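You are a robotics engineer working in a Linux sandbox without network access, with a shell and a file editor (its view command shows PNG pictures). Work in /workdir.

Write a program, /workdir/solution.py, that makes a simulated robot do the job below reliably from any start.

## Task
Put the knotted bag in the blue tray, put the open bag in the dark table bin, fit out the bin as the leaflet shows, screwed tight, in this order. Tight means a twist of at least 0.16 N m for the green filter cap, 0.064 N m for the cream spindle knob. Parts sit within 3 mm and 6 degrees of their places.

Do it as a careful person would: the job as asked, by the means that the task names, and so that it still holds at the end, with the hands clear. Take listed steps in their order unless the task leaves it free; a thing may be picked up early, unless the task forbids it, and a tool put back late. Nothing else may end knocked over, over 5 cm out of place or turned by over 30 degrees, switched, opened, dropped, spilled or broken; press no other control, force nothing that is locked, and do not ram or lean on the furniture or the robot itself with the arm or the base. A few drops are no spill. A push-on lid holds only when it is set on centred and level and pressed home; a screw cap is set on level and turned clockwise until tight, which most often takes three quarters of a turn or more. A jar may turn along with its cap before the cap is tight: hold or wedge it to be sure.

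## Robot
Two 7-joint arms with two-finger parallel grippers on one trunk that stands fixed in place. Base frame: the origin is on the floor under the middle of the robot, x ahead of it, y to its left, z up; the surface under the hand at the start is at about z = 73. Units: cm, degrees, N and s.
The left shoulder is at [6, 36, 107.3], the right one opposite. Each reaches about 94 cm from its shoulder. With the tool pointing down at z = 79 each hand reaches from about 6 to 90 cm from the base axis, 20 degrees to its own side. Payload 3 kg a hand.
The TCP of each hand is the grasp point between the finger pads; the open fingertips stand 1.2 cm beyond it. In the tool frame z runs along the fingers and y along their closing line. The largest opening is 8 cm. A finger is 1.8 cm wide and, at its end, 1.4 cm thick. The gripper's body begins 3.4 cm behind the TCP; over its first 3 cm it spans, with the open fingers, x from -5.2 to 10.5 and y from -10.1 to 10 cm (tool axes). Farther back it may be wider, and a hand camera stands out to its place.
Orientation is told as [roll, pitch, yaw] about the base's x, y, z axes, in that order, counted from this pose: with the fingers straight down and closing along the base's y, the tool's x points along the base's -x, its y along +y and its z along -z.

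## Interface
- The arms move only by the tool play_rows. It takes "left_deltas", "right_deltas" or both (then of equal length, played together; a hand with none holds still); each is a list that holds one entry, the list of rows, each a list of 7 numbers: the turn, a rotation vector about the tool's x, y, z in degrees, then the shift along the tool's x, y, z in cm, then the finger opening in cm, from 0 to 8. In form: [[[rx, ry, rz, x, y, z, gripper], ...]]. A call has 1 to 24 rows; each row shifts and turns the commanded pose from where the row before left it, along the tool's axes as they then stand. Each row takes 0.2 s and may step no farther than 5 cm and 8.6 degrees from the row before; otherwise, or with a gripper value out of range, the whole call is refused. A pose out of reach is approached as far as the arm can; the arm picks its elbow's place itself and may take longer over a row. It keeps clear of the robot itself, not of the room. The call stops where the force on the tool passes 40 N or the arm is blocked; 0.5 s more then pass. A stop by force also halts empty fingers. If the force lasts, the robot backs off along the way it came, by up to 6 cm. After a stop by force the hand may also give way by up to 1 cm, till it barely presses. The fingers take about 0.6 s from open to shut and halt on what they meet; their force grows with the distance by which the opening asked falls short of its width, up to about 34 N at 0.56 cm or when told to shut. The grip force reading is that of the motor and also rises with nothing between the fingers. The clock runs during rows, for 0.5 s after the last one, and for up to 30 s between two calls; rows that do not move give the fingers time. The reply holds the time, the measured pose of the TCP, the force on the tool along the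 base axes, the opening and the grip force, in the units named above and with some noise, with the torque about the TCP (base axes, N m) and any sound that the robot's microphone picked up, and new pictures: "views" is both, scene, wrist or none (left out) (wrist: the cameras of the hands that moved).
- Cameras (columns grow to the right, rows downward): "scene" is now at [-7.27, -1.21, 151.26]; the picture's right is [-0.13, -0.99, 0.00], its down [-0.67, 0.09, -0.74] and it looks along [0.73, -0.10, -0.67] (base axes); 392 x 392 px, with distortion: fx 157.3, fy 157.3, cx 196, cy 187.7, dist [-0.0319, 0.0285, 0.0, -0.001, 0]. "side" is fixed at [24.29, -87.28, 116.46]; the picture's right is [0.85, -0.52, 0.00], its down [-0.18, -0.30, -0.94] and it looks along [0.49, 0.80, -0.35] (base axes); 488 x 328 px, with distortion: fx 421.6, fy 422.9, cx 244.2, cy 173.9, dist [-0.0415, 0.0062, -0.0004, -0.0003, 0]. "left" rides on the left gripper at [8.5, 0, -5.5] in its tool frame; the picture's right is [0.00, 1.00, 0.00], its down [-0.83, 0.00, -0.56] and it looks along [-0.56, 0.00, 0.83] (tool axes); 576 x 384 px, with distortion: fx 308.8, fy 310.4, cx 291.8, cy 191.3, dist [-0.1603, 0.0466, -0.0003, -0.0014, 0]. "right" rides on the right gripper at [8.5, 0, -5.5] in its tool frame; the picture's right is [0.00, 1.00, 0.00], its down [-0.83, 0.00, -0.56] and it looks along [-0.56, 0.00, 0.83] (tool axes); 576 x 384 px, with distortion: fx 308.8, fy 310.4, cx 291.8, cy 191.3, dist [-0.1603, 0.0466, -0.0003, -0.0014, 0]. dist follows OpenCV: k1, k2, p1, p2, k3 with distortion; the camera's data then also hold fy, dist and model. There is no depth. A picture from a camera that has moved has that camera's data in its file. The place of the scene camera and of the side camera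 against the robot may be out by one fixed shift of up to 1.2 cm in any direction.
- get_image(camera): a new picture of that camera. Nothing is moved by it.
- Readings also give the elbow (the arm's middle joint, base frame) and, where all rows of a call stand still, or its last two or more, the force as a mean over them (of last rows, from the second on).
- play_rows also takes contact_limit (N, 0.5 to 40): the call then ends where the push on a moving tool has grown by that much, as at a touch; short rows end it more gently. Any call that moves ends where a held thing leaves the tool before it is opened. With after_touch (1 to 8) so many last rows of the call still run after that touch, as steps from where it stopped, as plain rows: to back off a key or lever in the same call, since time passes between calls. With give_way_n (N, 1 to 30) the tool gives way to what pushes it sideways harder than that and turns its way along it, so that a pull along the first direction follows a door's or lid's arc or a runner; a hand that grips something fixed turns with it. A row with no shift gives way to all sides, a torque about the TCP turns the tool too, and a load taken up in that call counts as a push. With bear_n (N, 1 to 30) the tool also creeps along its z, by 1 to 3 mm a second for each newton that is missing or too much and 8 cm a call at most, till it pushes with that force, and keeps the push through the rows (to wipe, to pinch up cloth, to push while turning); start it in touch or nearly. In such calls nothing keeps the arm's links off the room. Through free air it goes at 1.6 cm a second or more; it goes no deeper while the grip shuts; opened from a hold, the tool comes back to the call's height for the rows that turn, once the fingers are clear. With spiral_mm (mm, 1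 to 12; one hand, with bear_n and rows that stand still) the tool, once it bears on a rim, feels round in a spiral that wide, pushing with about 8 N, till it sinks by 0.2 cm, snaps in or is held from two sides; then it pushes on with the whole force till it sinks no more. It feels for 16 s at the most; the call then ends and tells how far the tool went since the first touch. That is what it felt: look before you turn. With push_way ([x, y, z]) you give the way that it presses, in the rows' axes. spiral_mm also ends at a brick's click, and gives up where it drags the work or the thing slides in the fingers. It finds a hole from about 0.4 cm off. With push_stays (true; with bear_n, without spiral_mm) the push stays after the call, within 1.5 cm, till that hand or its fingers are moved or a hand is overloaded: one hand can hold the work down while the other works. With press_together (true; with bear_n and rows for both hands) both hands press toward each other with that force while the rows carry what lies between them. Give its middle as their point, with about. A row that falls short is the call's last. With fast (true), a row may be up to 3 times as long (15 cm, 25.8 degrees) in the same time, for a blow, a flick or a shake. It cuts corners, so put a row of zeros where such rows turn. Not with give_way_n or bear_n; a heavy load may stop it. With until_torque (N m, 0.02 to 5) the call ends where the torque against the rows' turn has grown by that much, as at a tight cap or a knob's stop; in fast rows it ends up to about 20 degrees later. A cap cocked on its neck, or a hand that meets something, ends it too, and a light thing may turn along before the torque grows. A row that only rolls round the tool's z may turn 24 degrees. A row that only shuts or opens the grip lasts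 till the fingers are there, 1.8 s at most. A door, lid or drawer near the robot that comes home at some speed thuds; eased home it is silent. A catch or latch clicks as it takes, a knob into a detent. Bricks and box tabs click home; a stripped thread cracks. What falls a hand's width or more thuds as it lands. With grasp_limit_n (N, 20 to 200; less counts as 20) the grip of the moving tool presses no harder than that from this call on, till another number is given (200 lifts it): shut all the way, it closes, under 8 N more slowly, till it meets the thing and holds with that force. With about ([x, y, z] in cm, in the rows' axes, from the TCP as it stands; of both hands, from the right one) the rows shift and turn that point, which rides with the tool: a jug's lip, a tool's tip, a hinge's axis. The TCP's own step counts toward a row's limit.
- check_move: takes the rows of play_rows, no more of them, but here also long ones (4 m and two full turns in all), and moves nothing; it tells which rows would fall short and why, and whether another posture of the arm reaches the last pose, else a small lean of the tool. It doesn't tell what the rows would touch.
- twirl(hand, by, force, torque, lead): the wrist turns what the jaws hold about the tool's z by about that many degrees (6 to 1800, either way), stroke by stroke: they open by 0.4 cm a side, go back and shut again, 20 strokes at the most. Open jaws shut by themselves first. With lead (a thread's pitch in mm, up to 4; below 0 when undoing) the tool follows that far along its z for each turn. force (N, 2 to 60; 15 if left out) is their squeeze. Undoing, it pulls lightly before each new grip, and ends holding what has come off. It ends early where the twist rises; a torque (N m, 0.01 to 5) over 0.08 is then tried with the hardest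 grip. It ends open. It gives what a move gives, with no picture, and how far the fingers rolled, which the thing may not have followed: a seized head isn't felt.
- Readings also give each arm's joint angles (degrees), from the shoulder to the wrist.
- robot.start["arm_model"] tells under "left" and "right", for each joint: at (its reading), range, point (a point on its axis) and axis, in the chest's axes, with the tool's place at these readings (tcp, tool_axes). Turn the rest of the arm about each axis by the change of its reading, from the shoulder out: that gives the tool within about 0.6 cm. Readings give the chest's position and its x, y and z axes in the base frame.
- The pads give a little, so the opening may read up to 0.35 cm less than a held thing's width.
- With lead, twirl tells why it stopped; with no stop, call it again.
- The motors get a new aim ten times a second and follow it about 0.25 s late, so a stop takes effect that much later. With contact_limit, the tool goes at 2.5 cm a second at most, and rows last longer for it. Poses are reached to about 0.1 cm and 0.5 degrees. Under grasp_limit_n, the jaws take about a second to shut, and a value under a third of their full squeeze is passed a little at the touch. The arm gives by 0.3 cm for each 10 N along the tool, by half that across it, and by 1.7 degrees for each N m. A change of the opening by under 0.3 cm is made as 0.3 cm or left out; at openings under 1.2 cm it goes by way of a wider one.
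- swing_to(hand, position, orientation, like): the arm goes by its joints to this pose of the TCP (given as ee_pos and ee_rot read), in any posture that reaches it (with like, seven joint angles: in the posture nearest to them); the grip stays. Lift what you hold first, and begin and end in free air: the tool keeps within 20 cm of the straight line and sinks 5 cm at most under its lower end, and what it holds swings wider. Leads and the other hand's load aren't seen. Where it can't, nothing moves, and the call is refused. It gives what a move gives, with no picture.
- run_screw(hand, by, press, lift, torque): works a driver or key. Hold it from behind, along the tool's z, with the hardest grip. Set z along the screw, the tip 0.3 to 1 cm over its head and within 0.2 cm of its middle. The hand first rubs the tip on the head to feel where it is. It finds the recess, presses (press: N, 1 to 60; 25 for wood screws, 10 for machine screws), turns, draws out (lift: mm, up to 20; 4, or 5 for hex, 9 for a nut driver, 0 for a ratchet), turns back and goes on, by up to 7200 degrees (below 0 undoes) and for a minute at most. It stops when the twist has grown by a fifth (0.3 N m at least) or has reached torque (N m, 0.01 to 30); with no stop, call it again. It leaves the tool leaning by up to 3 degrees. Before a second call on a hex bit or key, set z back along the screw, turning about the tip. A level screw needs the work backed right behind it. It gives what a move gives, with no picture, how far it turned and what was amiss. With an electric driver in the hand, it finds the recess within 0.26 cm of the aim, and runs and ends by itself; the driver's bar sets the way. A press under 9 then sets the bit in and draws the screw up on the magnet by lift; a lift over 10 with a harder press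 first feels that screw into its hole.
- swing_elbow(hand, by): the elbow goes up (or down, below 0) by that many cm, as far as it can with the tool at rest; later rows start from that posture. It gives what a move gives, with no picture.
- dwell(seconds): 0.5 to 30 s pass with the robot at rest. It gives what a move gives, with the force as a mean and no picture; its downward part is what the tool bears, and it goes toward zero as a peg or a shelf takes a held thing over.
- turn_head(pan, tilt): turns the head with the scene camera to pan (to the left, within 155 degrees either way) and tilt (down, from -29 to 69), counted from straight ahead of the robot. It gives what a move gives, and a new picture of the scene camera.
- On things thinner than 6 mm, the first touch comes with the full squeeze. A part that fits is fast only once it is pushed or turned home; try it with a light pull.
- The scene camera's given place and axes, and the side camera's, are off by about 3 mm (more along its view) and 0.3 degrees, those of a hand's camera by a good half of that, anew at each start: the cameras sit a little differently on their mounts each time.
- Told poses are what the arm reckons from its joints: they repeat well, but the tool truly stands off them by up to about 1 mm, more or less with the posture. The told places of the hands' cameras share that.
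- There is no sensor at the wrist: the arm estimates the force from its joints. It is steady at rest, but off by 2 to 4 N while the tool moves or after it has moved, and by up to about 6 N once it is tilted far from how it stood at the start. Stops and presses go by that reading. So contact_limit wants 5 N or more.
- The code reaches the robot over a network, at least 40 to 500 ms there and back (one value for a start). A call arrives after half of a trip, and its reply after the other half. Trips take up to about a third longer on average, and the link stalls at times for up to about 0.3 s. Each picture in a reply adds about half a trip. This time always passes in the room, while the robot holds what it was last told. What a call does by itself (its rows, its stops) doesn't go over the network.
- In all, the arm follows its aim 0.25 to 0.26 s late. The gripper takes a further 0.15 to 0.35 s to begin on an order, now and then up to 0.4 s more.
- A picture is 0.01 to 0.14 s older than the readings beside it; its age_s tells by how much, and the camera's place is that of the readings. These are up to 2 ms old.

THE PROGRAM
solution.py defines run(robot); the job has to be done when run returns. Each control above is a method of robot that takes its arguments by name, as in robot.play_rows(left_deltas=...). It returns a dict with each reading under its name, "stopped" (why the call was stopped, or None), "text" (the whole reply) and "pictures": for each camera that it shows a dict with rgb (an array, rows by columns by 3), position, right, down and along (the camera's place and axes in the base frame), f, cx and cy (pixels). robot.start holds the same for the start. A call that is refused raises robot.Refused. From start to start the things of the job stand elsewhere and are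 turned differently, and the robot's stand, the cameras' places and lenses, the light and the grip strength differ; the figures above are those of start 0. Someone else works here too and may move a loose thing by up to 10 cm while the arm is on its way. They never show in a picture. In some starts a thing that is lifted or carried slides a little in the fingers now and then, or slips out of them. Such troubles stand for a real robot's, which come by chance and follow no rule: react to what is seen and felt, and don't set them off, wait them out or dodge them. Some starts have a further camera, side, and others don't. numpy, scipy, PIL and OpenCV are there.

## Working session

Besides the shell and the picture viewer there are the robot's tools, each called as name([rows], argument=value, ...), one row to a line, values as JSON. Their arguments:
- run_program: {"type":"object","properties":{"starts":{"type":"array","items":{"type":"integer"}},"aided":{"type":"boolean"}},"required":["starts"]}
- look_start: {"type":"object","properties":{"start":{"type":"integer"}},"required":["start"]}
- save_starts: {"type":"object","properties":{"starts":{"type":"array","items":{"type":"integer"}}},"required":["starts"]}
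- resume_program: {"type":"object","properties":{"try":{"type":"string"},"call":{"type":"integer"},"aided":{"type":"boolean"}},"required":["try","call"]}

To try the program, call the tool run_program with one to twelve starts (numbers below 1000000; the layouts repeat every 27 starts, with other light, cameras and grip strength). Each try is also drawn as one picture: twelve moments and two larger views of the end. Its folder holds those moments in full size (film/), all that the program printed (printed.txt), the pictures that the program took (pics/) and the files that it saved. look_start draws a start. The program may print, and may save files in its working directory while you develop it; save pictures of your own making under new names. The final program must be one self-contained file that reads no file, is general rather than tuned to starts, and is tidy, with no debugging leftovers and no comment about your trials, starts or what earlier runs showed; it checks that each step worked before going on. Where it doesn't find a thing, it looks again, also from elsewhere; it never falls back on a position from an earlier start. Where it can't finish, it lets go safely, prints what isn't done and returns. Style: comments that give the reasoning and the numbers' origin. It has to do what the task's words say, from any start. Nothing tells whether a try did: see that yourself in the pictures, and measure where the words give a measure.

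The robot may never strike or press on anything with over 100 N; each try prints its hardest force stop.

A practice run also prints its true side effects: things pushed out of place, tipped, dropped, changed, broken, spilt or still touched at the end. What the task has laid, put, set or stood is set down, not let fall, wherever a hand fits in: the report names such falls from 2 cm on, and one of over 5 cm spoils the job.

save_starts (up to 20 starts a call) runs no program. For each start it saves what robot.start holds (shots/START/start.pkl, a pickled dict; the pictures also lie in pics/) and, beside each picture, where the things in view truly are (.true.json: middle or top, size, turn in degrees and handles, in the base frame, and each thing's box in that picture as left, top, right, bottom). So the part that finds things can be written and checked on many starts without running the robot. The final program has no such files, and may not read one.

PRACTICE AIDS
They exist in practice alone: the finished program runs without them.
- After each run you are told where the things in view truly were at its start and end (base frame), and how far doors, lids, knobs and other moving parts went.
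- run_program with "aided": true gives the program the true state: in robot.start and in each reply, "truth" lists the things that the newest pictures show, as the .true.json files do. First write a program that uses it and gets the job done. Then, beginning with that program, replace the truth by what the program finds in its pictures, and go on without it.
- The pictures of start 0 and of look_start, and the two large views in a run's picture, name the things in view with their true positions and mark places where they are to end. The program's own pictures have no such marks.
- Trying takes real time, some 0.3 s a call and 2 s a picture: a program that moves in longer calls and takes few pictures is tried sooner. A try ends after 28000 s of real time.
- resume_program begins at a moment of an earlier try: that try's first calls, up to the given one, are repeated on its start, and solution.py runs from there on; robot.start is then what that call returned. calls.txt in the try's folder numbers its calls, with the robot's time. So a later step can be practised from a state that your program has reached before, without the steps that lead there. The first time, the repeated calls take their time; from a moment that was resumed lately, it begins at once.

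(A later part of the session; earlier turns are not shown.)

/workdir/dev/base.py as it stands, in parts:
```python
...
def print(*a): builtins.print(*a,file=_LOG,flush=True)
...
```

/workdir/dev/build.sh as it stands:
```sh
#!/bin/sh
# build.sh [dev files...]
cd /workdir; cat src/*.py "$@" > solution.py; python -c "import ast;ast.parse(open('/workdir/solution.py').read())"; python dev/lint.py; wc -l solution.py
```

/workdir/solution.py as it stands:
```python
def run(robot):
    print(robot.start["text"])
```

resume_program(try="046_start355", call=90)

```text
start 355: the program ran to its end; ended at 181 s after 0 calls; force stops 0; side effects: bin filter is still touched; picture: runs/054_start355/film.png
truly, at the start (base frame, cm): knotted bag middle [73.1, 3.5, 83.8], turned -90.0 degrees; carry tray top [65.6, 32.2, 74.3], turned -90.0 degrees; open bag middle [65.6, 18.0, 78.6]; green rim ring middle [86.6, 41.2, 74.8], turned -41.0 degrees; cream bin lid middle [85.1, 16.3, 75.7], turned -90.0 degrees; charcoal filter middle [66.0, -19.7, 75.0], turned 164.0 degrees; small bag roll middle [56.7, -18.5, 77.0], turned 144.0 degrees; small bag roll middle [75.6, -28.0, 77.0], turned -90.0 degrees; round wooden brush middle [68.1, -40.3, 77.7], turned -101.0 degrees; small scent bottle middle [74.6, -36.0, 78.8], turned -90.0 degrees; green filter cap middle [62.6, -28.0, 75.2], turned -90.0 degrees; cream spindle knob middle [71.5, -19.1, 74.8], turned -176.0 degrees; cream spindle knob middle [68.6, -28.0, 74.8], turned -90.0 degrees; blue tray middle [65.6, 32.2, 75.6], turned -90.0 degrees; dark table bin middle [73.1, -2.0, 81.2], turned -90.0 degrees
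truly, at the end (base frame, cm): knotted bag middle [65.7, 32.1, 82.6], turned -90.0 degrees; carry tray top [65.6, 32.2, 74.3], turned -90.0 degrees; open bag middle [72.2, 2.7, 80.2]; green rim ring middle [73.0, 3.5, 88.8], turned -39.0 degrees; cream bin lid middle [73.1, 3.6, 91.0], turned -100.0 degrees; charcoal filter middle [66.0, -19.7, 75.0], turned 164.0 degrees; small bag roll middle [56.7, -18.5, 77.0], turned 144.0 degrees; small bag roll middle [75.6, -28.0, 77.0], turned -90.0 degrees; round wooden brush middle [68.1, -40.3, 77.7], turned -101.0 degrees; small scent bottle middle [74.6, -36.0, 78.8], turned -90.0 degrees; green filter cap middle [62.6, -28.0, 75.2], turned -90.0 degrees; cream spindle knob middle [71.5, -19.1, 74.8], turned -176.0 degrees; cream spindle knob middle [68.6, -28.0, 74.8], turned -90.0 degrees; dark table bin middle [73.1, -2.0, 81.2], turned -90.0 degrees; beige work board middle [74.1, -1.5, 73.4], turned -90.0 degrees; blue tray middle [65.6, 32.2, 75.6], turned -90.0 degrees
clock: 180.5
left_ee_pos: [45.1, 47.1, 104.92]
left_ee_rot: [-0.1, -0.3, -0.2]
left_ft_force: [-0.4, -0.1, 1.7]
left_mean force: [-0.43, -0.02, 1.69]
left_wrist_torque: [-0.12, -0.02, -0.06]
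left_gripper_width: 7.99
left_grip_force: 0.2
left_joint angles: [-25.6, -23.7, 9.3, 146.3, 4.7, 56.9, -19.8]
left_elbow: [1.89, 32.6, 139.49]
right_ee_pos: [66.02, -19.74, 75.94]
right_ee_rot: [0.3, 0.2, -45.0]
right_ft_force: [2.3, 1.3, -0.1]
right_mean force: [2.28, 1.23, -0.18]
right_wrist_torque: [-0.2, 0.22, 0.05]
right_gripper_width: 2.93
right_grip_force: 39.2
right_joint angles: [10.0, 41.2, 5.0, 108.8, -5.9, 30.1, 63.9]
right_elbow: [32.49, -30.6, 125.7]
right joints allow a turn about the tool's z of: [90.0, -300.0]
chest position: [0.0, -0.02, 107.31]
chest axes: [[1.0, 0.0, 0.0], [0.0, 1.0, 0.0], [0.0, 0.0, 1.0]]
head pan, tilt: [-1.5, 42.9]
```

resume_program(try="046_start355", call=204)

```text
start 355: the program ran to its end; ended at 410 s after 0 calls; force stops 1, the hardest at 54 N; side effects: none; picture: runs/055_start355/film.png
truly, at the start (base frame, cm): knotted bag middle [73.1, 3.5, 83.8], turned -90.0 degrees; carry tray top [65.6, 32.2, 74.3], turned -90.0 degrees; open bag middle [65.6, 18.0, 78.6]; green rim ring middle [86.6, 41.2, 74.8], turned -41.0 degrees; cream bin lid middle [85.1, 16.3, 75.7], turned -90.0 degrees; charcoal filter middle [66.0, -19.7, 75.0], turned 164.0 degrees; small bag roll middle [56.7, -18.5, 77.0], turned 144.0 degrees; small bag roll middle [75.6, -28.0, 77.0], turned -90.0 degrees; round wooden brush middle [68.1, -40.3, 77.7], turned -101.0 degrees; small scent bottle middle [74.6, -36.0, 78.8], turned -90.0 degrees; green filter cap middle [62.6, -28.0, 75.2], turned -90.0 degrees; cream spindle knob middle [71.5, -19.1, 74.8], turned -176.0 degrees; cream spindle knob middle [68.6, -28.0, 74.8], turned -90.0 degrees; blue tray middle [65.6, 32.2, 75.6], turned -90.0 degrees;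 dark table bin middle [73.1, -2.0, 81.2], turned -90.0 degrees
truly, at the end (base frame, cm): knotted bag middle [65.7, 32.1, 82.6], turned -90.0 degrees; carry tray top [65.6, 32.2, 74.3], turned -90.0 degrees; green rim ring middle [73.1, 3.5, 88.8], turned -54.0 degrees; cream bin lid middle [73.0, 3.6, 91.0], turned -150.0 degrees; charcoal filter middle [73.0, 3.5, 92.9], turned 113.0 degrees; small bag roll middle [76.4, -6.7, 78.6], turned 144.0 degrees; small bag roll middle [69.8, -6.8, 78.6], turned -126.0 degrees; round wooden brush middle [68.1, -40.3, 77.7], turned -101.0 degrees; small scent bottle middle [74.6, -36.0, 78.8], turned -90.0 degrees; green filter cap middle [73.0, 3.6, 93.1], turned 0.0 degrees; cream spindle knob middle [71.5, -19.1, 74.8], turned -176.0 degrees; cream spindle knob middle [68.6, -28.0, 74.8], turned -90.0 degrees; dark table bin middle [73.1, -2.0, 81.2], turned -90.0 degrees; beige work board middle [74.1, -1.5, 73.4], turned -90.0 degrees; blue tray middle [65.6, 32.2, 75.6], turned -90.0 degrees; leaflet middle [109.7, -10.1, 86.3], turned -94.0 degrees
clock: 409.4
left_ee_pos: [45.08, 47.07, 104.95]
left_ee_rot: [-0.1, -0.3, -0.2]
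left_ft_force: [0.3, -1.4, 1.3]
left_mean force: [0.46, -1.43, 1.25]
left_wrist_torque: [-0.02, -0.1, 0.06]
left_gripper_width: 7.99
left_grip_force: 0.2
left_joint angles: [-25.3, -23.7, 9.0, 146.3, 4.6, 56.9, -19.7]
left_elbow: [1.79, 32.6, 139.49]
right_ee_pos: [69.72, -6.76, 89.06]
right_ee_rot: [0.0, -25.5, 75.1]
right_ft_force: [1.6, -1.1, 0.1]
right_mean force: [1.59, -1.16, 0.18]
right_wrist_torque: [-0.09, 0.01, 0.1]
right_gripper_width: 7.95
right_grip_force: 0.0
right_joint angles: [2.9, 35.6, 21.6, 103.6, 17.7, 29.2, -70.3]
right_elbow: [30.39, -31.7, 128.5]
right joints allow a turn about the tool's z of: [210.0, -180.0]
chest position: [0.0, -0.02, 107.31]
chest axes: [[1.0, 0.0, 0.0], [0.0, 1.0, 0.0], [0.0, 0.0, 1.0]]
head pan, tilt: [-1.5, 42.9]
stops so far: 1, the hardest at 54 N
```

```bash
cd /workdir && python - <<'EOF'
import numpy as np
t=[float(l.split()[1]) for l in open(f'/workdir/runs/046_start355/calls.txt')]
d=np.diff([0]+t)
print(' '.join(f"{i+1}:{x:.1f}" for i,x in enumerate(d) if 163<=i<226 or 372<=i<428 or i>=585))
EOF
```

```text
164:1.5 165:1.1 166:0.9 167:3.6 168:0.9 169:3.2 170:0.9 171:2.4 172:1.8 173:5.7 174:1.3 175:0.9 176:2.6 177:0.9 178:1.3 179:0.9 180:5.4 181:3.1 182:1.6 183:1.1 184:1.5 185:1.1 186:0.9 187:2.6 188:0.9 189:3.2 190:0.9 191:2.3 192:1.5 193:5.3 194:0.9 195:2.6 196:0.9 197:1.3 198:5.5 199:2.9 200:1.5 201:1.2 202:1.5 203:1.6 204:0.9 205:3.6 206:0.9 207:4.5 208:1.0 209:1.9 210:1.3 211:5.7 212:1.8 213:0.9 214:2.5 215:0.9 216:1.4 217:0.9 218:2.1 219:1.7 220:1.5 221:1.5 222:2.7 223:0.9 224:2.7 225:1.6 226:2.8 373:1.0 374:0.9 375:1.6 376:0.9 377:0.9 378:0.9 379:2.3 380:1.9 381:3.4 382:2.7 383:0.9 384:0.9 385:0.9 386:1.7 387:0.8 388:0.9 389:2.0 390:1.5 391:0.9 392:1.6 393:0.9 394:0.9 395:0.9 396:0.9 397:1.0 398:1.5 399:1.8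 400:0.9 401:6.2 402:3.5 403:0.9 404:4.5 405:0.9 406:2.1 407:0.9 408:0.9 409:0.9 410:1.3 411:4.3 412:0.9 413:2.6 414:0.9 415:1.2 416:0.9 417:1.0 418:0.9 419:2.0 420:1.5 421:1.5 422:1.7 423:2.8 424:0.9 425:3.1 426:1.7 427:2.7 428:1.1 586:0.9 587:1.6 588:0.9 589:1.4 590:1.4 591:0.9 592:1.3 593:1.5 594:1.3 595:0.9 596:4.2 597:1.7 598:2.9 599:0.9 600:2.4 601:0.9 602:2.0 603:5.7 604:0.9 605:0.9 606:2.6 607:0.9 608:1.2 609:0.9 610:0.9 611:0.9 612:1.2 613:2.6 614:1.6 615:1.1 616:1.5 617:1.6 618:0.9 619:3.0 620:1.0 621:2.8 622:0.9 623:2.4 624:1.0 625:1.8 626:5.4 627:1.0 628:2.5 629:0.9 630:1.3 631:3.4 632:1.8 633:1.2 634:1.5 635:1.7 636:0.9 637:3.8
```

resume_program(try="046_start355", call=149)

```text
start 355: the program ran to its end; ended at 309 s after 0 calls; force stops 0; side effects: bin vent is still touched; picture: runs/056_start355/film.png
truly, at the start (base frame, cm): knotted bag middle [73.1, 3.5, 83.8], turned -90.0 degrees; carry tray top [65.6, 32.2, 74.3], turned -90.0 degrees; open bag middle [65.6, 18.0, 78.6]; green rim ring middle [86.6, 41.2, 74.8], turned -41.0 degrees; cream bin lid middle [85.1, 16.3, 75.7], turned -90.0 degrees; charcoal filter middle [66.0, -19.7, 75.0], turned 164.0 degrees; small bag roll middle [56.7, -18.5, 77.0], turned 144.0 degrees; small bag roll middle [75.6, -28.0, 77.0], turned -90.0 degrees; round wooden brush middle [68.1, -40.3, 77.7], turned -101.0 degrees; small scent bottle middle [74.6, -36.0, 78.8], turned -90.0 degrees; green filter cap middle [62.6, -28.0, 75.2], turned -90.0 degrees; cream spindle knob middle [71.5, -19.1, 74.8], turned -176.0 degrees; cream spindle knob middle [68.6, -28.0, 74.8], turned -90.0 degrees; blue tray middle [65.6, 32.2, 75.6], turned -90.0 degrees; dark table bin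 middle [73.1, -2.0, 81.2], turned -90.0 degrees
truly, at the end (base frame, cm): knotted bag middle [65.7, 32.1, 82.6], turned -90.0 degrees; carry tray top [65.6, 32.2, 74.3], turned -90.0 degrees; green rim ring middle [73.1, 3.7, 88.8], turned -44.0 degrees; cream bin lid middle [73.0, 3.6, 91.0], turned -120.0 degrees; charcoal filter middle [73.0, 3.7, 92.9], turned 145.0 degrees; small bag roll middle [56.7, -18.5, 77.0], turned 144.0 degrees; small bag roll middle [75.6, -28.0, 77.0], turned -90.0 degrees; round wooden brush middle [68.1, -40.3, 77.7], turned -101.0 degrees; small scent bottle middle [74.6, -36.0, 78.8], turned -90.0 degrees; green filter cap middle [73.0, 3.6, 93.1], turned 30.0 degrees; cream spindle knob middle [71.5, -19.1, 74.8], turned -176.0 degrees; cream spindle knob middle [68.6, -28.0, 74.8], turned -90.0 degrees; dark table bin middle [73.2, -2.0, 81.2], turned -90.0 degrees; beige work board middle [74.1, -1.5, 73.4], turned -90.0 degrees; blue tray middle [65.6, 32.2, 75.6], turned -90.0 degrees; leaflet middle [109.7, -10.1, 86.3], turned -94.0 degrees
clock: 309.2
left_ee_pos: [45.09, 47.07, 104.93]
left_ee_rot: [-0.1, -0.3, -0.2]
left_ft_force: [0.8, -1.1, 1.1]
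left_mean force: [0.78, -1.05, 1.07]
left_wrist_torque: [0.07, 0.23, 0.1]
left_gripper_width: 7.99
left_grip_force: 0.2
left_joint angles: [-25.4, -23.7, 9.1, 146.3, 4.6, 56.9, -19.7]
left_elbow: [1.79, 32.6, 139.49]
right_ee_pos: [73.01, 3.62, 93.66]
right_ee_rot: [-0.1, -5.0, 120.0]
right_ft_force: [1.2, -0.1, 0.5]
right_mean force: [1.27, 0.16, 0.23]
right_wrist_torque: [-0.03, 0.11, -0.04]
right_gripper_width: 4.89
right_grip_force: 39.1
right_joint angles: [16.8, 54.9, 22.8, 57.3, -14.3, 70.4, -84.7]
right_elbow: [33.99, -24.2, 119.3]
right joints allow a turn about the tool's z of: [220.0, -130.0]
chest position: [0.0, -0.02, 107.31]
chest axes: [[1.0, 0.0, 0.0], [0.0, 1.0, 0.0], [0.0, 0.0, 1.0]]
head pan, tilt: [-1.5, 42.9]
```

resume_program(try="046_start355", call=158)

```text
start 355: the program ran to its end; ended at 319 s after 0 calls; force stops 0; side effects: bin vent is still touched; picture: runs/057_start355/film.png
truly, at the start (base frame, cm): knotted bag middle [73.1, 3.5, 83.8], turned -90.0 degrees; carry tray top [65.6, 32.2, 74.3], turned -90.0 degrees; open bag middle [65.6, 18.0, 78.6]; green rim ring middle [86.6, 41.2, 74.8], turned -41.0 degrees; cream bin lid middle [85.1, 16.3, 75.7], turned -90.0 degrees; charcoal filter middle [66.0, -19.7, 75.0], turned 164.0 degrees; small bag roll middle [56.7, -18.5, 77.0], turned 144.0 degrees; small bag roll middle [75.6, -28.0, 77.0], turned -90.0 degrees; round wooden brush middle [68.1, -40.3, 77.7], turned -101.0 degrees; small scent bottle middle [74.6, -36.0, 78.8], turned -90.0 degrees; green filter cap middle [62.6, -28.0, 75.2], turned -90.0 degrees; cream spindle knob middle [71.5, -19.1, 74.8], turned -176.0 degrees; cream spindle knob middle [68.6, -28.0, 74.8], turned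 -90.0 degrees; blue tray middle [65.6, 32.2, 75.6], turned -90.0 degrees; dark table bin middle [73.1, -2.0, 81.2], turned -90.0 degrees
truly, at the end (base frame, cm): knotted bag middle [65.7, 32.1, 82.6], turned -90.0 degrees; carry tray top [65.6, 32.2, 74.3], turned -90.0 degrees; green rim ring middle [73.1, 3.5, 88.9], turned -54.0 degrees; cream bin lid middle [72.9, 3.6, 91.1], turned -150.0 degrees; small bag roll middle [56.7, -18.5, 77.0], turned 144.0 degrees; small bag roll middle [75.6, -28.0, 77.0], turned -90.0 degrees; round wooden brush middle [68.1, -40.3, 77.7], turned -101.0 degrees; small scent bottle middle [74.6, -36.0, 78.8], turned -90.0 degrees; green filter cap middle [72.9, 3.5, 93.3], turned 0.0 degrees; cream spindle knob middle [71.5, -19.1, 74.8], turned -176.0 degrees; cream spindle knob middle [68.6, -28.0, 74.8], turned -90.0 degrees; dark table bin middle [73.1, -2.0, 81.2], turned -90.0 degrees; beige work board middle [74.1, -1.5, 73.4], turned -90.0 degrees; blue tray middle [65.6, 32.2, 75.6], turned -90.0 degrees; leaflet middle [109.7, -10.1, 86.3], turned -94.0 degrees
clock: 319.4
left_ee_pos: [45.11, 47.07, 104.93]
left_ee_rot: [-0.1, -0.3, -0.2]
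left_ft_force: [0.6, -0.6, 1.1]
left_wrist_torque: [0.04, 0.07, 0.0]
left_gripper_width: 7.99
left_grip_force: 0.1
left_joint angles: [-25.4, -23.7, 9.1, 146.3, 4.6, 56.9, -19.7]
left_elbow: [1.8, 32.6, 139.48]
right_ee_pos: [73.19, 3.51, 93.69]
right_ee_rot: [0.1, -4.9, 89.7]
right_ft_force: [5.3, 2.1, 1.5]
right_wrist_torque: [-0.34, 0.24, 0.06]
right_gripper_width: 5.45
right_grip_force: 0.1
right_joint angles: [18.9, 51.9, 17.9, 61.8, -10.6, 65.6, -55.7]
right_elbow: [33.3, -24.03, 120.6]
right joints allow a turn about the tool's z of: [190.0, -160.0]
chest position: [0.01, -0.02, 107.31]
chest axes: [[1.0, 0.0, -0.0001], [0.0, 1.0, 0.0], [0.0001, 0.0, 1.0]]
head pan, tilt: [-1.5, 42.9]
stopped in row 3 (right hand): the force on the tool changed by as much as was asked; the commanded pose now lies on the row's line, as far along as the tool got
```

resume_program(try="046_start355", call=159)

```text
start 355: the program ran to its end; ended at 322 s after 0 calls; force stops 1, the hardest at 54 N; side effects: bin lid is still touched; picture: runs/058_start355/film.png
truly, at the start (base frame, cm): knotted bag middle [73.1, 3.5, 83.8], turned -90.0 degrees; carry tray top [65.6, 32.2, 74.3], turned -90.0 degrees; open bag middle [65.6, 18.0, 78.6]; green rim ring middle [86.6, 41.2, 74.8], turned -41.0 degrees; cream bin lid middle [85.1, 16.3, 75.7], turned -90.0 degrees; charcoal filter middle [66.0, -19.7, 75.0], turned 164.0 degrees; small bag roll middle [56.7, -18.5, 77.0], turned 144.0 degrees; small bag roll middle [75.6, -28.0, 77.0], turned -90.0 degrees; round wooden brush middle [68.1, -40.3, 77.7], turned -101.0 degrees; small scent bottle middle [74.6, -36.0, 78.8], turned -90.0 degrees; green filter cap middle [62.6, -28.0, 75.2],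 turned -90.0 degrees; cream spindle knob middle [71.5, -19.1, 74.8], turned -176.0 degrees; cream spindle knob middle [68.6, -28.0, 74.8], turned -90.0 degrees; blue tray middle [65.6, 32.2, 75.6], turned -90.0 degrees; dark table bin middle [73.1, -2.0, 81.2], turned -90.0 degrees
truly, at the end (base frame, cm): knotted bag middle [65.7, 32.1, 82.6], turned -90.0 degrees; carry tray top [65.6, 32.2, 74.3], turned -90.0 degrees; green rim ring middle [73.1, 3.5, 88.8], turned -54.0 degrees; cream bin lid middle [73.0, 3.6, 91.0], turned -150.0 degrees; small bag roll middle [56.7, -18.5, 77.0], turned 144.0 degrees; small bag roll middle [75.6, -28.0, 77.0], turned -90.0 degrees; round wooden brush middle [68.1, -40.3, 77.7], turned -101.0 degrees; small scent bottle middle [74.6, -36.0, 78.8], turned -90.0 degrees; green filter cap middle [73.0, 3.6, 93.1], turned 0.0 degrees; cream spindle knob middle [71.5, -19.1, 74.8], turned -176.0 degrees; cream spindle knob middle [68.6, -28.0, 74.8], turned -90.0 degrees; dark table bin middle [73.1, -2.0, 81.2], turned -90.0 degrees; beige work board middle [74.1, -1.5, 73.4], turned -90.0 degrees; blue tray middle [65.6, 32.2, 75.6], turned -90.0 degrees; leaflet middle [109.7, -10.1, 86.3], turned -94.0 degrees
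clock: 322.3
left_ee_pos: [45.07, 47.07, 104.94]
left_ee_rot: [-0.1, -0.3, -0.2]
left_ft_force: [0.5, -0.8, 1.2]
left_wrist_torque: [0.01, 0.02, -0.04]
left_gripper_width: 7.99
left_grip_force: 0.1
left_joint angles: [-25.4, -23.7, 9.1, 146.3, 4.6, 56.9, -19.7]
left_elbow: [1.8, 32.6, 139.48]
right_ee_pos: [72.85, 3.53, 92.1]
right_ee_rot: [-3.8, -5.1, 89.9]
right_ft_force: [1.3, 1.2, 1.4]
right_wrist_torque: [-0.4, 0.13, 0.06]
right_gripper_width: 5.47
right_grip_force: 0.1
right_joint angles: [18.8, 49.3, 17.0, 69.4, -12.3, 57.2, -54.1]
right_elbow: [32.8, -24.33, 121.9]
right joints allow a turn about the tool's z of: [190.0, -170.0]
chest position: [-0.03, -0.02, 107.31]
chest axes: [[1.0, 0.0, 0.0003], [0.0, 1.0, 0.0], [-0.0003, 0.0, 1.0]]
head pan, tilt: [-1.5, 42.9]
stops so far: 1, the hardest at 54 N
stopped in row 12 (right hand): the force on the tool passed its limit at 54 N (the readings are from after the stop); the commanded pose is now the measured one
```

```bash
cd /workdir && sh dev/build.sh && cmp solution.py dev/final_candidate.py && echo "final file restored"
```

```text
1730 solution.py
final file restored
```

run_program(starts=[394,398,403,405,406,407,410,411,413,414,416,417])

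```text
start 394: the program ran to its end; ended at 1318 s after 655 calls; force stops 0; side effects: none; picture: runs/059_start394/film.png
truly, at the start (base frame, cm): knotted bag middle [73.1, 3.5, 83.8], turned -90.0 degrees; carry tray top [65.6, 32.2, 74.3], turned -90.0 degrees; open bag middle [65.6, 18.0, 78.6]; green rim ring middle [84.2, 38.1, 75.0], turned -99.0 degrees; cream bin lid middle [85.1, 16.3, 75.7], turned -90.0 degrees; charcoal filter middle [57.2, -9.6, 75.0], turned 128.0 degrees; small bag roll middle [57.5, -17.3, 77.0], turned 74.0 degrees; small bag roll middle [75.6, -28.0, 77.0], turned -90.0 degrees; round wooden brush middle [64.6, -36.0, 77.7], turned -90.0 degrees; small scent bottle middle [74.0, -33.6, 78.8], turned -32.0 degrees; green filter cap middle [80.3, -39.8, 75.2], turned -6.0 degrees; cream spindle knob middle [86.4, -14.7, 74.8], turned -121.0 degrees; cream spindle knob middle [68.6, -28.0, 74.8], turned -90.0 degrees; blue tray middle [65.6, 32.2, 75.6], turned -90.0 degrees; dark table bin middle [73.1, -2.0, 81.2], turned -90.0 degrees; beige work board middle [74.1, -1.5, 73.4], turned -90.0 degrees
truly, at the end (base frame, cm): knotted bag middle [65.7, 32.3, 82.6], turned -90.0 degrees; carry tray top [65.7, 32.2, 74.3], turned -90.0 degrees; open bag middle [72.4, 2.5, 80.2]; dark table bin top [73.4, 3.1, 75.5], turned -92.0 degrees; green rim ring middle [73.3, 3.0, 88.8], turned -111.0 degrees; cream bin lid middle [73.3, 3.0, 91.0], turned 91.0 degrees; charcoal filter middle [73.2, 3.0, 92.9], turned 56.0 degrees; small bag roll middle [76.4, -7.3, 78.6], turned 74.0 degrees; small bag roll middle [69.9, -7.0, 78.6], turned -96.0 degrees; round wooden brush middle [69.7, -12.2, 79.3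], turned -90.0 degrees; small scent bottle middle [76.1, -12.5, 80.4], turned -31.0 degrees; green filter cap middle [73.3, 3.0, 93.1], turned 9.0 degrees; cream spindle knob middle [69.8, -7.0, 82.8], turned -9.0 degrees; cream spindle knob middle [76.4, -7.2, 82.8], turned 143.0 degrees; blue tray middle [65.7, 32.2, 75.6], turned -90.0 degrees
All parts are in place.

start 398: the program ran to its end; ended at 1176 s after 637 calls; force stops 0; side effects: none; picture: runs/059_start398/film.png
truly, at the start (base frame, cm): knotted bag middle [73.1, 3.5, 83.8], turned -90.0 degrees; carry tray top [65.6, 32.2, 74.3], turned -90.0 degrees; open bag middle [65.6, 18.0, 78.6]; green rim ring middle [84.1, 34.2, 75.0], turned 146.0 degrees; cream bin lid middle [85.1, 16.3, 75.7], turned -90.0 degrees; charcoal filter middle [60.5, -41.4, 75.0], turned 36.0 degrees; small bag roll middle [61.8, -16.0, 77.0], turned -154.0 degrees; small bag roll middle [75.6, -28.0, 77.0], turned -90.0 degrees; round wooden brush middle [64.6, -36.0, 77.7], turned -90.0 degrees; small scent bottle middle [74.6, -36.0, 78.8], turned -90.0 degrees; green filter cap middle [62.6, -28.0, 75.2], turned -90.0 degrees; cream spindle knob middle [85.0, -14.6, 74.8], turned -22.0 degrees; cream spindle knob middle [68.5, -22.9, 74.8], turned 36.0 degrees; blue tray middle [65.6, 32.2, 75.6], turned -90.0 degrees; dark table bin middle [73.1, -2.0, 81.2], turned -90.0 degrees; beige work board middle [74.1, -1.5, 73.4], turned -90.0 degrees
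truly, at the end (base frame, cm): knotted bag middle [65.7, 32.2, 82.6], turned -90.0 degrees; carry tray top [65.7, 32.2, 74.3], turned -90.0 degrees; open bag middle [73.1, 2.2, 80.2]; dark table bin top [73.6, 3.1, 75.5], turned -91.0 degrees; green rim ring middle [73.5, 3.2, 88.8], turned 133.0 degrees; cream bin lid middle [73.5, 3.3, 91.0], turned 169.0 degrees; charcoal filter middle [73.5, 3.2, 93.0], turned -54.0 degrees; small bag roll middle [70.2, -7.0, 78.6], turned -166.0 degrees; small bag roll middle [76.7, -7.2, 78.6], turned -97.0 degrees; round wooden brush middle [70.1, -12.3, 79.3], turned -74.0 degrees; small scent bottle middle [76.6, -12.5, 80.4], turned -90.0 degrees; green filter cap middle [73.5, 3.3, 93.1], turned 77.0 degrees; cream spindle knob middle [70.1, -7.0, 82.8], turned 23.0 degrees; cream spindle knob middle [76.7, -7.1, 82.8], turned 41.0 degrees; blue tray middle [65.7, 32.2, 75.6], turned -90.0 degrees
Trouble with the filter cap: the filter cap is no longer where it was.
All parts are in place.

start 403: the program ran to its end; ended at 1426 s after 798 calls; force stops 0; side effects: none; picture: runs/059_start403/film.png
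truly, at the start (base frame, cm): knotted bag middle [73.1, -6.5, 83.8], turned -90.0 degrees; carry tray top [65.6, 22.2, 74.3], turned -90.0 degrees; open bag middle [65.6, 8.0, 78.6]; green rim ring middle [84.0, 24.0, 75.0], turned -97.0 degrees; cream bin lid middle [85.1, 6.3, 75.7], turned -90.0 degrees; charcoal filter middle [60.1, -31.2, 75.0], turned 76.0 degrees; small bag roll middle [75.6, -30.0, 77.0], turned -90.0 degrees; small bag roll middle [75.6, -38.0, 77.0], turned -90.0 degrees; round wooden brush middle [64.6, -46.0, 77.7], turned -90.0 degrees; small scent bottle middle [73.5, -43.7, 78.8], turned 135.0 degrees; green filter cap middle [62.6, -38.0, 75.2], turned -90.0 degrees; cream spindle knob middle [88.1, -24.4, 74.8], turned -164.0 degrees; cream spindle knob middle [68.6, -38.0, 74.8], turned -90.0 degrees; blue tray middle [65.6, 22.2, 75.6], turned -90.0 degrees; dark table bin middle [73.1, -12.0, 81.2], turned -90.0 degrees; beige work board middle [74.1, -11.5, 73.4], turned -90.0 degrees
truly, at the end (base frame, cm): knotted bag middle [66.1, 22.3, 82.6], turned -105.0 degrees; carry tray top [65.7, 22.2, 74.3], turned -90.0 degrees; open bag middle [74.2, -6.6, 80.2]; green rim ring middle [73.5, -6.5, 88.8], turned -98.0 degrees; cream bin lid middle [73.6, -6.4, 91.0], turned -167.0 degrees; charcoal filter middle [73.6, -6.5, 93.0], turned 33.0 degrees; small bag roll middle [70.2, -16.7, 78.6], turned -112.0 degrees; small bag roll middle [76.7, -16.8, 78.6], turned -60.0 degrees; round wooden brush middle [70.1, -22.1, 79.3], turned -116.0 degrees; small scent bottle middle [76.7, -22.1, 80.4], turned 135.0 degrees; green filter cap middle [73.6, -6.4, 93.1], turned -142.0 degrees; cream spindle knob middle [70.1, -16.7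, 82.8], turned -93.0 degrees; cream spindle knob middle [76.7, -16.8, 82.8], turned 151.0 degrees; blue tray middle [65.7, 22.2, 75.6], turned -90.0 degrees
Trouble with the brush: the brush does not go into its seat.
All parts are in place.

start 405: the program ran to its end; ended at 1144 s after 573 calls; force stops 0; side effects: none; picture: runs/059_start405/film.png
truly, at the start (base frame, cm): knotted bag middle [73.1, -6.5, 83.8], turned -90.0 degrees; carry tray top [65.6, 22.2, 74.3], turned -90.0 degrees; open bag middle [65.6, 8.0, 78.6]; green rim ring middle [81.9, 28.6, 75.0], turned -84.0 degrees; cream bin lid middle [85.1, 6.3, 75.7], turned -90.0 degrees; charcoal filter middle [60.9, -24.8, 75.0], turned 73.0 degrees; small bag roll middle [75.6, -30.0, 77.0], turned -90.0 degrees; small bag roll middle [75.6, -38.0, 77.0], turned -90.0 degrees; round wooden brush middle [62.9, -50.0, 77.7], turned 50.0 degrees; small scent bottle middle [74.6, -46.0, 78.8], turned -90.0 degrees; green filter cap middle [62.6, -38.0, 75.2], turned -90.0 degrees; cream spindle knob middle [85.0, -24.3, 74.8], turned 111.0 degrees; cream spindle knob middle [81.7, -49.4, 74.8], turned -124.0 degrees; blue tray middle [65.6, 22.2, 75.6], turned -90.0 degrees; dark table bin middle [73.1, -12.0, 81.2], turned -90.0 degrees; beige work board middle [74.1, -11.5, 73.4], turned -90.0 degrees
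truly, at the end (base frame, cm): knotted bag middle [65.8, 22.2, 82.6], turned -96.0 degrees; carry tray top [65.7, 22.2, 74.3], turned -90.0 degrees; open bag middle [74.4, -6.6, 80.2]; green rim ring middle [73.6, -6.7, 88.8], turned -92.0 degrees; cream bin lid middle [73.7, -6.8, 91.0], turned -156.0 degrees; charcoal filter middle [73.6, -6.9, 92.9], turned 22.0 degrees; small bag roll middle [70.1, -16.7, 78.6], turned -115.0 degrees; small bag roll middle [76.7, -16.8, 78.6], turned -92.0 degrees; round wooden brush middle [70.0, -22.0, 79.3], turned 50.0 degrees; small scent bottle middle [76.5, -22.2, 80.4], turned -90.0 degrees; green filter cap middle [73.7, -6.8, 93.1], turned 54.0 degrees; cream spindle knob middle [70.1, -16.7, 82.8], turned 149.0 degrees; cream spindle knob middle [76.7, -16.9, 82.8], turned -74.0 degrees; blue tray middle [65.7, 22.2, 75.6], turned -90.0 degrees
All parts are in place.

start 406: the program ran to its end; ended at 1413 s after 713 calls; force stops 0; side effects: none; picture: runs/059_start406/film.png
truly, at the start (base frame, cm): knotted bag middle [73.1, 8.5, 83.8], turned -90.0 degrees; carry tray top [65.6, 37.2, 74.3], turned -90.0 degrees; open bag middle [65.6, 23.0, 78.6]; green rim ring middle [82.0, 41.8, 75.0], turned -17.0 degrees; cream bin lid middle [85.1, 21.3, 75.7], turned -90.0 degrees; charcoal filter middle [61.2, -13.5, 75.0], turned -41.0 degrees; small bag roll middle [58.0, -3.7, 77.0], turned -98.0 degrees; small bag roll middle [73.6, -25.2, 77.0], turned -95.0 degrees; round wooden brush middle [79.8, -34.0, 77.7], turned -101.0 degrees; small scent bottle middle [74.6, -31.0, 78.8], turned -90.0 degrees; green filter cap middle [62.6, -23.0, 75.2], turned -90.0 degrees; cream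 spindle knob middle [73.4, -13.9, 74.8], turned -55.0 degrees; cream spindle knob middle [68.6, -23.0, 74.8], turned -90.0 degrees; blue tray middle [65.6, 37.2, 75.6], turned -90.0 degrees; dark table bin middle [73.1, 3.0, 81.2], turned -90.0 degrees; beige work board middle [74.1, 3.5, 73.4], turned -90.0 degrees
truly, at the end (base frame, cm): knotted bag middle [65.7, 37.1, 82.6], turned -90.0 degrees; carry tray top [65.7, 37.2, 74.3], turned -90.0 degrees; open bag middle [72.7, 7.2, 80.2]; green rim ring middle [73.6, 7.8, 88.8], turned -145.0 degrees; cream bin lid middle [73.5, 7.7, 91.0], turned 70.0 degrees; charcoal filter middle [73.4, 7.8, 92.9], turned -107.0 degrees; small bag roll middle [76.5, -2.6, 78.6], turned -101.0 degrees; small bag roll middle [69.8, -2.1, 78.6], turned 11.0 degrees; round wooden brush middle [69.6, -7.5, 79.3], turned -120.0 degrees; small scent bottle middle [76.1, -7.9, 80.4], turned -90.0 degrees; green filter cap middle [73.5, 7.7, 93.1], turned 158.0 degrees; cream spindle knob middle [69.8, -2.2, 82.8], turned -42.0 degrees; cream spindle knob middle [76.4, -2.6, 82.8], turned 137.0 degrees; blue tray middle [65.7, 37.2, 75.6], turned -90.0 degrees
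All parts are in place.

start 407: the program ran to its end; ended at 1414 s after 694 calls; force stops 0; side effects: none; picture: runs/059_start407/film.png
truly, at the start (base frame, cm): knotted bag middle [73.1, 8.5, 83.8], turned -90.0 degrees; carry tray top [65.6, 37.2, 74.3], turned -90.0 degrees; open bag middle [65.6, 23.0, 78.6]; green rim ring middle [83.6, 36.7, 75.0], turned -90.0 degrees; cream bin lid middle [85.1, 21.3, 75.7], turned -90.0 degrees; charcoal filter middle [57.9, -15.1, 75.0], turned -17.0 degrees; small bag roll middle [86.9, -10.4, 77.0], turned 79.0 degrees; small bag roll middle [75.6, -23.0, 77.0], turned -90.0 degrees; round wooden brush middle [66.7, -34.7, 77.7], turned -90.0 degrees; small scent bottle middle [74.6, -31.0, 78.8], turned -90.0 degrees; green filter cap middle [82.8, -35.0, 75.2], turned -97.0 degrees; cream spindle knob middle [58.4, -3.7, 74.8], turned 150.0 degrees; cream spindle knob middle [68.6, -23.0, 74.8], turned -90.0 degrees; blue tray middle [65.6, 37.2, 75.6], turned -90.0 degrees; dark table bin middle [73.1, 3.0, 81.2], turned -90.0 degrees; beige work board middle [74.1, 3.5, 73.4], turned -90.0 degrees
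truly, at the end (base frame, cm): knotted bag middle [65.7, 37.3, 82.6], turned -90.0 degrees; carry tray top [65.7, 37.2, 74.3], turned -90.0 degrees; open bag middle [72.5, 7.3, 80.2]; green rim ring middle [73.4, 8.1, 88.8], turned -93.0 degrees; cream bin lid middle [73.4, 8.2, 91.0], turned -124.0 degrees; charcoal filter middle [73.3, 8.2, 92.9], turned 53.0 degrees; small bag roll middle [69.8, -2.1, 78.6], turned 107.0 degrees; small bag roll middle [76.3, -2.3, 78.6], turned -98.0 degrees; round wooden brush middle [69.6, -7.3, 79.3], turned -90.0 degrees; small scent bottle middle [76.2, -7.7, 80.4], turned -109.0 degrees; green filter cap middle [73.4, 8.2, 93.1], turned 55.0 degrees; cream spindle knob middle [76.4, -2.3, 82.8], turned -57.0 degrees; cream spindle knob middle [69.8, -2.1, 82.8], turned 140.0 degrees; blue tray middle [65.7, 37.2, 75.6], turned -90.0 degrees
Trouble with the scent bottle: the scent bottle left the fingers.
All parts are in place.

start 410: the program ran to its end; ended at 1639 s after 872 calls; force stops 0; side effects: none; picture: runs/059_start410/film.png
truly, at the start (base frame, cm): knotted bag middle [78.1, 8.5, 83.8], turned -90.0 degrees; carry tray top [70.6, 37.2, 74.3], turned -90.0 degrees; open bag middle [70.6, 23.0, 78.6]; green rim ring middle [89.5, 40.6, 75.0], turned -149.0 degrees; cream bin lid middle [90.1, 21.3, 75.7], turned -90.0 degrees; charcoal filter middle [63.7, -3.7, 75.0], turned -22.0 degrees; small bag roll middle [80.6, -15.0, 77.0], turned -90.0 degrees; small bag roll middle [80.6, -23.0, 77.0], turned -90.0 degrees; round wooden brush middle [74.2, -34.4, 77.7], turned -71.0 degrees; small scent bottle middle [79.2, -28.4, 78.8], turned -108.0 degrees; green filter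 cap middle [67.6, -23.0, 75.2], turned -90.0 degrees; cream spindle knob middle [70.1, -14.6, 74.8], turned -11.0 degrees; cream spindle knob middle [73.6, -23.0, 74.8], turned -90.0 degrees; dark table bin middle [78.1, 3.0, 81.2], turned -90.0 degrees; beige work board middle [79.1, 3.5, 73.4], turned -90.0 degrees; blue tray middle [70.6, 37.2, 75.6], turned -90.0 degrees
truly, at the end (base frame, cm): knotted bag middle [70.7, 37.3, 82.6], turned -90.0 degrees; carry tray top [70.7, 37.3, 74.3], turned -90.0 degrees; open bag middle [78.9, 7.0, 80.3]; dark table bin top [78.4, 7.9, 75.5], turned -93.0 degrees; green rim ring middle [78.3, 8.0, 88.8], turned -162.0 degrees; cream bin lid middle [78.2, 8.0, 91.0], turned -178.0 degrees; charcoal filter middle [78.3, 8.0, 92.9], turned -38.0 degrees; small bag roll middle [81.2, -2.6, 78.6], turned -83.0 degrees; small bag roll middle [74.7, -2.2, 78.6], turned 38.0 degrees; round wooden brush middle [74.4, -7.5, 79.3], turned -71.0 degrees; small scent bottle middle [81.1, -7.8, 80.4], turned -107.0 degrees; green filter cap middle [78.2, 8.0, 93.1], turned -121.0 degrees; cream spindle knob middle [74.7, -2.2, 82.8], turned -2.0 degrees; cream spindle knob middle [81.3, -2.5, 82.8], turned -2.0 degrees; blue tray middle [70.7, 37.3, 75.6], turned -90.0 degrees
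All parts are in place.

start 411: the program ran to its end; ended at 1165 s after 616 calls; force stops 0; side effects: none; picture: runs/059_start411/film.png
truly, at the start (base frame, cm): knotted bag middle [73.1, 3.5, 83.8], turned -90.0 degrees; carry tray top [65.6, 32.2, 74.3], turned -90.0 degrees; open bag middle [65.6, 18.0, 78.6]; green rim ring middle [83.6, 31.7, 75.0], turned -90.0 degrees; cream bin lid middle [85.1, 16.3, 75.7], turned -90.0 degrees; charcoal filter middle [73.9, -18.0, 75.0], turned -98.0 degrees; small bag roll middle [57.2, -17.8, 77.0], turned 140.0 degrees; small bag roll middle [75.6, -28.0, 77.0], turned -90.0 degrees; round wooden brush middle [63.3, -40.6, 77.7], turned 171.0 degrees; small scent bottle middle [71.0, -32.6, 78.8], turned -1.0 degrees; green filter cap middle [62.6, -28.0, 75.2], turned -90.0 degrees; cream spindle knob middle [68.6, -20.0, 74.8], turned -90.0 degrees; cream spindle knob middle [76.3, -40.5, 74.8], turned 57.0 degrees; blue tray middle [65.6, 32.2, 75.6], turned -90.0 degrees; dark table bin middle [73.1, -2.0, 81.2], turned -90.0 degrees; beige work board middle [74.1, -1.5, 73.4], turned -90.0 degrees
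truly, at the end (base frame, cm): knotted bag middle [65.6, 31.9, 82.6], turned -90.0 degrees; carry tray top [65.7, 32.2, 74.3], turned -90.0 degrees; open bag middle [72.7, 2.5, 80.2]; dark table bin top [73.6, 3.3, 75.5], turned -91.0 degrees; green rim ring middle [73.5, 3.3, 88.8], turned -115.0 degrees; cream bin lid middle [73.5, 3.2, 91.0], turned -143.0 degrees; charcoal filter middle [73.5, 3.3, 92.9], turned -58.0 degrees; small bag roll middle [76.6, -6.9, 78.6], turned 139.0 degrees; small bag roll middle [70.1, -6.8, 78.6], turned -83.0 degrees; round wooden brush middle [69.9, -12.1, 79.3], turned 170.0 degrees; small scent bottle middle [76.5, -12.4, 80.4], turned -1.0 degrees; green filter cap middle [73.5, 3.2, 93.1], turned 47.0 degrees; cream spindle knob middle [76.6, -7.0, 82.8], turned -91.0 degrees; cream spindle knob middle [70.0, -6.8, 82.8], turned 56.0 degrees; blue tray middle [65.7, 32.2, 75.6], turned -90.0 degrees
All parts are in place.

start 413: the program ran to its end; ended at 1473 s after 636 calls; force stops 0; side effects: none; picture: runs/059_start413/film.png
truly, at the start (base frame, cm): knotted bag middle [73.1, 3.5, 83.8], turned -90.0 degrees; carry tray top [65.6, 32.2, 74.3], turned -90.0 degrees; open bag middle [65.6, 18.0, 78.6]; green rim ring middle [84.4, 34.9, 75.0], turned -152.0 degrees; cream bin lid middle [85.1, 16.3, 75.7], turned -90.0 degrees; charcoal filter middle [84.4, -14.1, 75.0], turned -80.0 degrees; small bag roll middle [58.8, -12.3, 77.0], turned -93.0 degrees; small bag roll middle [75.6, -28.0, 77.0], turned -90.0 degrees; round wooden brush middle [62.5, -21.8, 77.7], turned 14.0 degrees; small scent bottle middle [74.6, -36.0, 78.8], turned -90.0 degrees; green filter cap middle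 [62.6, -28.0, 75.2], turned -90.0 degrees; cream spindle knob middle [61.1, -40.4, 74.8], turned -166.0 degrees; cream spindle knob middle [67.1, -41.1, 74.8], turned -30.0 degrees; blue tray middle [65.6, 32.2, 75.6], turned -90.0 degrees; dark table bin middle [73.1, -2.0, 81.2], turned -90.0 degrees; beige work board middle [74.1, -1.5, 73.4], turned -90.0 degrees
truly, at the end (base frame, cm): knotted bag middle [65.8, 32.3, 82.6], turned -91.0 degrees; carry tray top [65.7, 32.2, 74.3], turned -90.0 degrees; open bag middle [73.0, 2.3, 80.2]; dark table bin top [73.8, 3.1, 75.5], turned -91.0 degrees; green rim ring middle [73.7, 3.2, 88.8], turned 174.0 degrees; cream bin lid middle [73.7, 3.2, 91.0], turned -150.0 degrees; charcoal filter middle [73.7, 3.3, 93.0], turned -130.0 degrees; small bag roll middle [70.3, -7.0, 78.6], turned -89.0 degrees; small bag roll middle [76.7, -7.1, 78.6], turned -97.0 degrees; round wooden brush middle [70.1, -12.3, 79.3], turned 14.0 degrees; small scent bottle middle [76.7, -12.4, 80.4], turned -91.0 degrees; green filter cap middle [73.7, 3.2, 93.1], turned 21.0 degrees; cream spindle knob middle [70.2, -7.0, 82.8], turned -168.0 degrees; cream spindle knob middle [76.8, -7.1, 82.8], turned 9.0 degrees; blue tray middle [65.7, 32.2, 75.6], turned -90.0 degrees
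All parts are in place.

start 414: the program ran to its end; ended at 1364 s after 738 calls; force stops 0; side effects: none; picture: runs/059_start414/film.png
truly, at the start (base frame, cm): knotted bag middle [78.1, -1.5, 83.8], turned -90.0 degrees; carry tray top [70.6, 27.2, 74.3], turned -90.0 degrees; open bag middle [70.6, 13.0, 78.6]; green rim ring middle [87.3, 35.7, 74.8], turned 100.0 degrees; cream bin lid middle [90.1, 11.3, 75.7], turned -90.0 degrees; charcoal filter middle [66.8, -19.0, 75.0], turned -13.0 degrees; small bag roll middle [80.6, -25.0, 77.0], turned -90.0 degrees; small bag roll middle [80.6, -33.0, 77.0], turned -90.0 degrees; round wooden brush middle [69.0, -45.2, 77.7], turned -53.0 degrees; small scent bottle middle [79.4, -37.9, 78.8], turned -92.0 degrees; green filter cap middle [67.6, -33.0, 75.2], turned -90.0 degrees; cream spindle knob middle [68.5, -24.3, 74.8], turned -60.0 degrees; cream spindle knob middle [73.6, -33.0, 74.8], turned -90.0 degrees; blue tray middle [70.6, 27.2, 75.6], turned -90.0 degrees; dark table bin middle [78.1, -7.0, 81.2], turned -90.0 degrees; beige work board middle [79.1, -6.5, 73.4], turned -90.0 degrees
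truly, at the end (base frame, cm): knotted bag middle [70.7, 27.3, 82.6], turned -109.0 degrees; carry tray top [70.7, 27.2, 74.3], turned -90.0 degrees; open bag middle [79.3, -2.0, 80.2]; green rim ring middle [78.4, -2.0, 88.8], turned 86.0 degrees; cream bin lid middle [78.5, -1.9, 91.0], turned -145.0 degrees; charcoal filter middle [78.5, -1.9, 92.9], turned 64.0 degrees; small bag roll middle [74.8, -12.2, 78.6], turned -67.0 degrees; small bag roll middle [81.3, -12.4, 78.6], turned 64.0 degrees; round wooden brush middle [74.5, -17.4, 79.3], turned -53.0 degrees; small scent bottle middle [81.1, -17.7, 80.4], turned -92.0 degrees; green filter cap middle [78.5, -1.9, 93.1], turned 6.0 degrees; cream spindle knob middle [74.7, -12.1, 82.8], turned -45.0 degrees; cream spindle knob middle [81.3, -12.4, 82.8], turned 103.0 degrees; blue tray middle [70.7, 27.2, 75.6], turned -90.0 degrees
All parts are in place.

start 416: the program ran to its end; ended at 1323 s after 716 calls; force stops 0; side effects: none; picture: runs/059_start416/film.png
truly, at the start (base frame, cm): knotted bag middle [78.1, -1.5, 83.8], turned -90.0 degrees; carry tray top [70.6, 27.2, 74.3], turned -90.0 degrees; open bag middle [70.6, 13.0, 78.6]; green rim ring middle [88.6, 26.7, 75.0], turned -90.0 degrees; cream bin lid middle [90.1, 11.3, 75.7], turned -90.0 degrees; charcoal filter middle [66.9, -18.4, 75.0], turned 59.0 degrees; small bag roll middle [67.5, -24.8, 77.0], turned -76.0 degrees; small bag roll middle [80.6, -33.0, 77.0], turned -90.0 degrees; round wooden brush middle [86.6, -44.9, 77.7], turned 92.0 degrees; small scent bottle middle [79.6, -41.0, 78.8], turned -90.0 degrees; green filter cap middle [67.6, -33.0, 75.2], turned -90.0 degrees; cream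 spindle knob middle [64.0, -9.3, 74.8], turned 27.0 degrees; cream spindle knob middle [70.9, -46.5, 74.8], turned -122.0 degrees; blue tray middle [70.6, 27.2, 75.6], turned -90.0 degrees; dark table bin middle [78.1, -7.0, 81.2], turned -90.0 degrees; beige work board middle [79.1, -6.5, 73.4], turned -90.0 degrees
truly, at the end (base frame, cm): knotted bag middle [70.7, 27.1, 82.6], turned -110.0 degrees; carry tray top [70.7, 27.2, 74.3], turned -90.0 degrees; open bag middle [80.0, -2.5, 80.2]; green rim ring middle [78.9, -2.5, 88.8], turned -94.0 degrees; cream bin lid middle [78.8, -2.5, 91.0], turned -127.0 degrees; charcoal filter middle [78.8, -2.5, 92.9], turned 113.0 degrees; small bag roll middle [75.2, -12.5, 78.6], turned -75.0 degrees; small bag roll middle [81.8, -13.0, 78.6], turned 46.0 degrees; round wooden brush middle [74.9, -17.7, 79.3], turned 163.0 degrees; small scent bottle middle [81.6, -18.3, 80.4], turned -90.0 degrees; green filter cap middle [78.8, -2.5, 93.1], turned 5.0 degrees; cream spindle knob middle [75.2, -12.5, 82.8], turned 117.0 degrees; cream spindle knob middle [81.8, -12.9, 82.8], turned -124.0 degrees; blue tray middle [70.7, 27.2, 75.6], turned -90.0 degrees
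All parts are in place.

start 417: the program ran to its end; ended at 1388 s after 654 calls; force stops 0; side effects: none; picture: runs/059_start417/film.png
truly, at the start (base frame, cm): knotted bag middle [73.1, 3.5, 83.8], turned -90.0 degrees; carry tray top [65.6, 32.2, 74.3], turned -90.0 degrees; open bag middle [65.6, 18.0, 78.6]; green rim ring middle [83.6, 31.7, 75.0], turned -90.0 degrees; cream bin lid middle [85.1, 16.3, 75.7], turned -90.0 degrees; charcoal filter middle [69.2, -20.6, 75.0], turned -94.0 degrees; small bag roll middle [57.5, -15.0, 77.0], turned 130.0 degrees; small bag roll middle [75.6, -28.0, 77.0], turned -90.0 degrees; round wooden brush middle [64.6, -36.0, 77.7], turned -90.0 degrees; small scent bottle middle [74.6, -36.0, 78.8], turned -90.0 degrees; green filter cap middle [62.6, -28.0, 75.2], turned -90.0 degrees; cream spindle knob middle [55.8, -37.5, 74.8], turned -67.0 degrees; cream spindle knob middle [68.6, -28.0, 74.8], turned -90.0 degrees; blue tray middle [65.6, 32.2, 75.6], turned -90.0 degrees; dark table bin middle [73.1, -2.0, 81.2], turned -90.0 degrees; beige work board middle [74.1, -1.5, 73.4], turned -90.0 degrees
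truly, at the end (base frame, cm): knotted bag middle [65.6, 32.2, 82.6], turned -90.0 degrees; carry tray top [65.7, 32.2, 74.3], turned -90.0 degrees; open bag middle [72.8, 2.3, 80.2]; dark table bin top [73.5, 3.2, 75.5], turned -92.0 degrees; green rim ring middle [73.5, 3.3, 88.8], turned -99.0 degrees; cream bin lid middle [73.4, 3.3, 91.0], turned -142.0 degrees; charcoal filter middle [73.3, 3.2, 92.9], turned -133.0 degrees; small bag roll middle [70.0, -6.9, 78.6], turned 114.0 degrees; small bag roll middle [76.5, -7.0, 78.6], turned -96.0 degrees; round wooden brush middle [69.8, -12.2, 79.3], turned -75.0 degrees; small scent bottle middle [76.4, -12.4, 80.4], turned -90.0 degrees; green filter cap middle [73.4, 3.3, 93.1], turned 24.0 degrees; cream spindle knob middle [76.5, -7.1, 82.8], turned -19.0 degrees; cream spindle knob middle [69.9, -6.9, 82.8], turned 139.0 degrees; blue tray middle [65.7, 32.2, 75.6], turned -90.0 degrees
All parts are in place.
```

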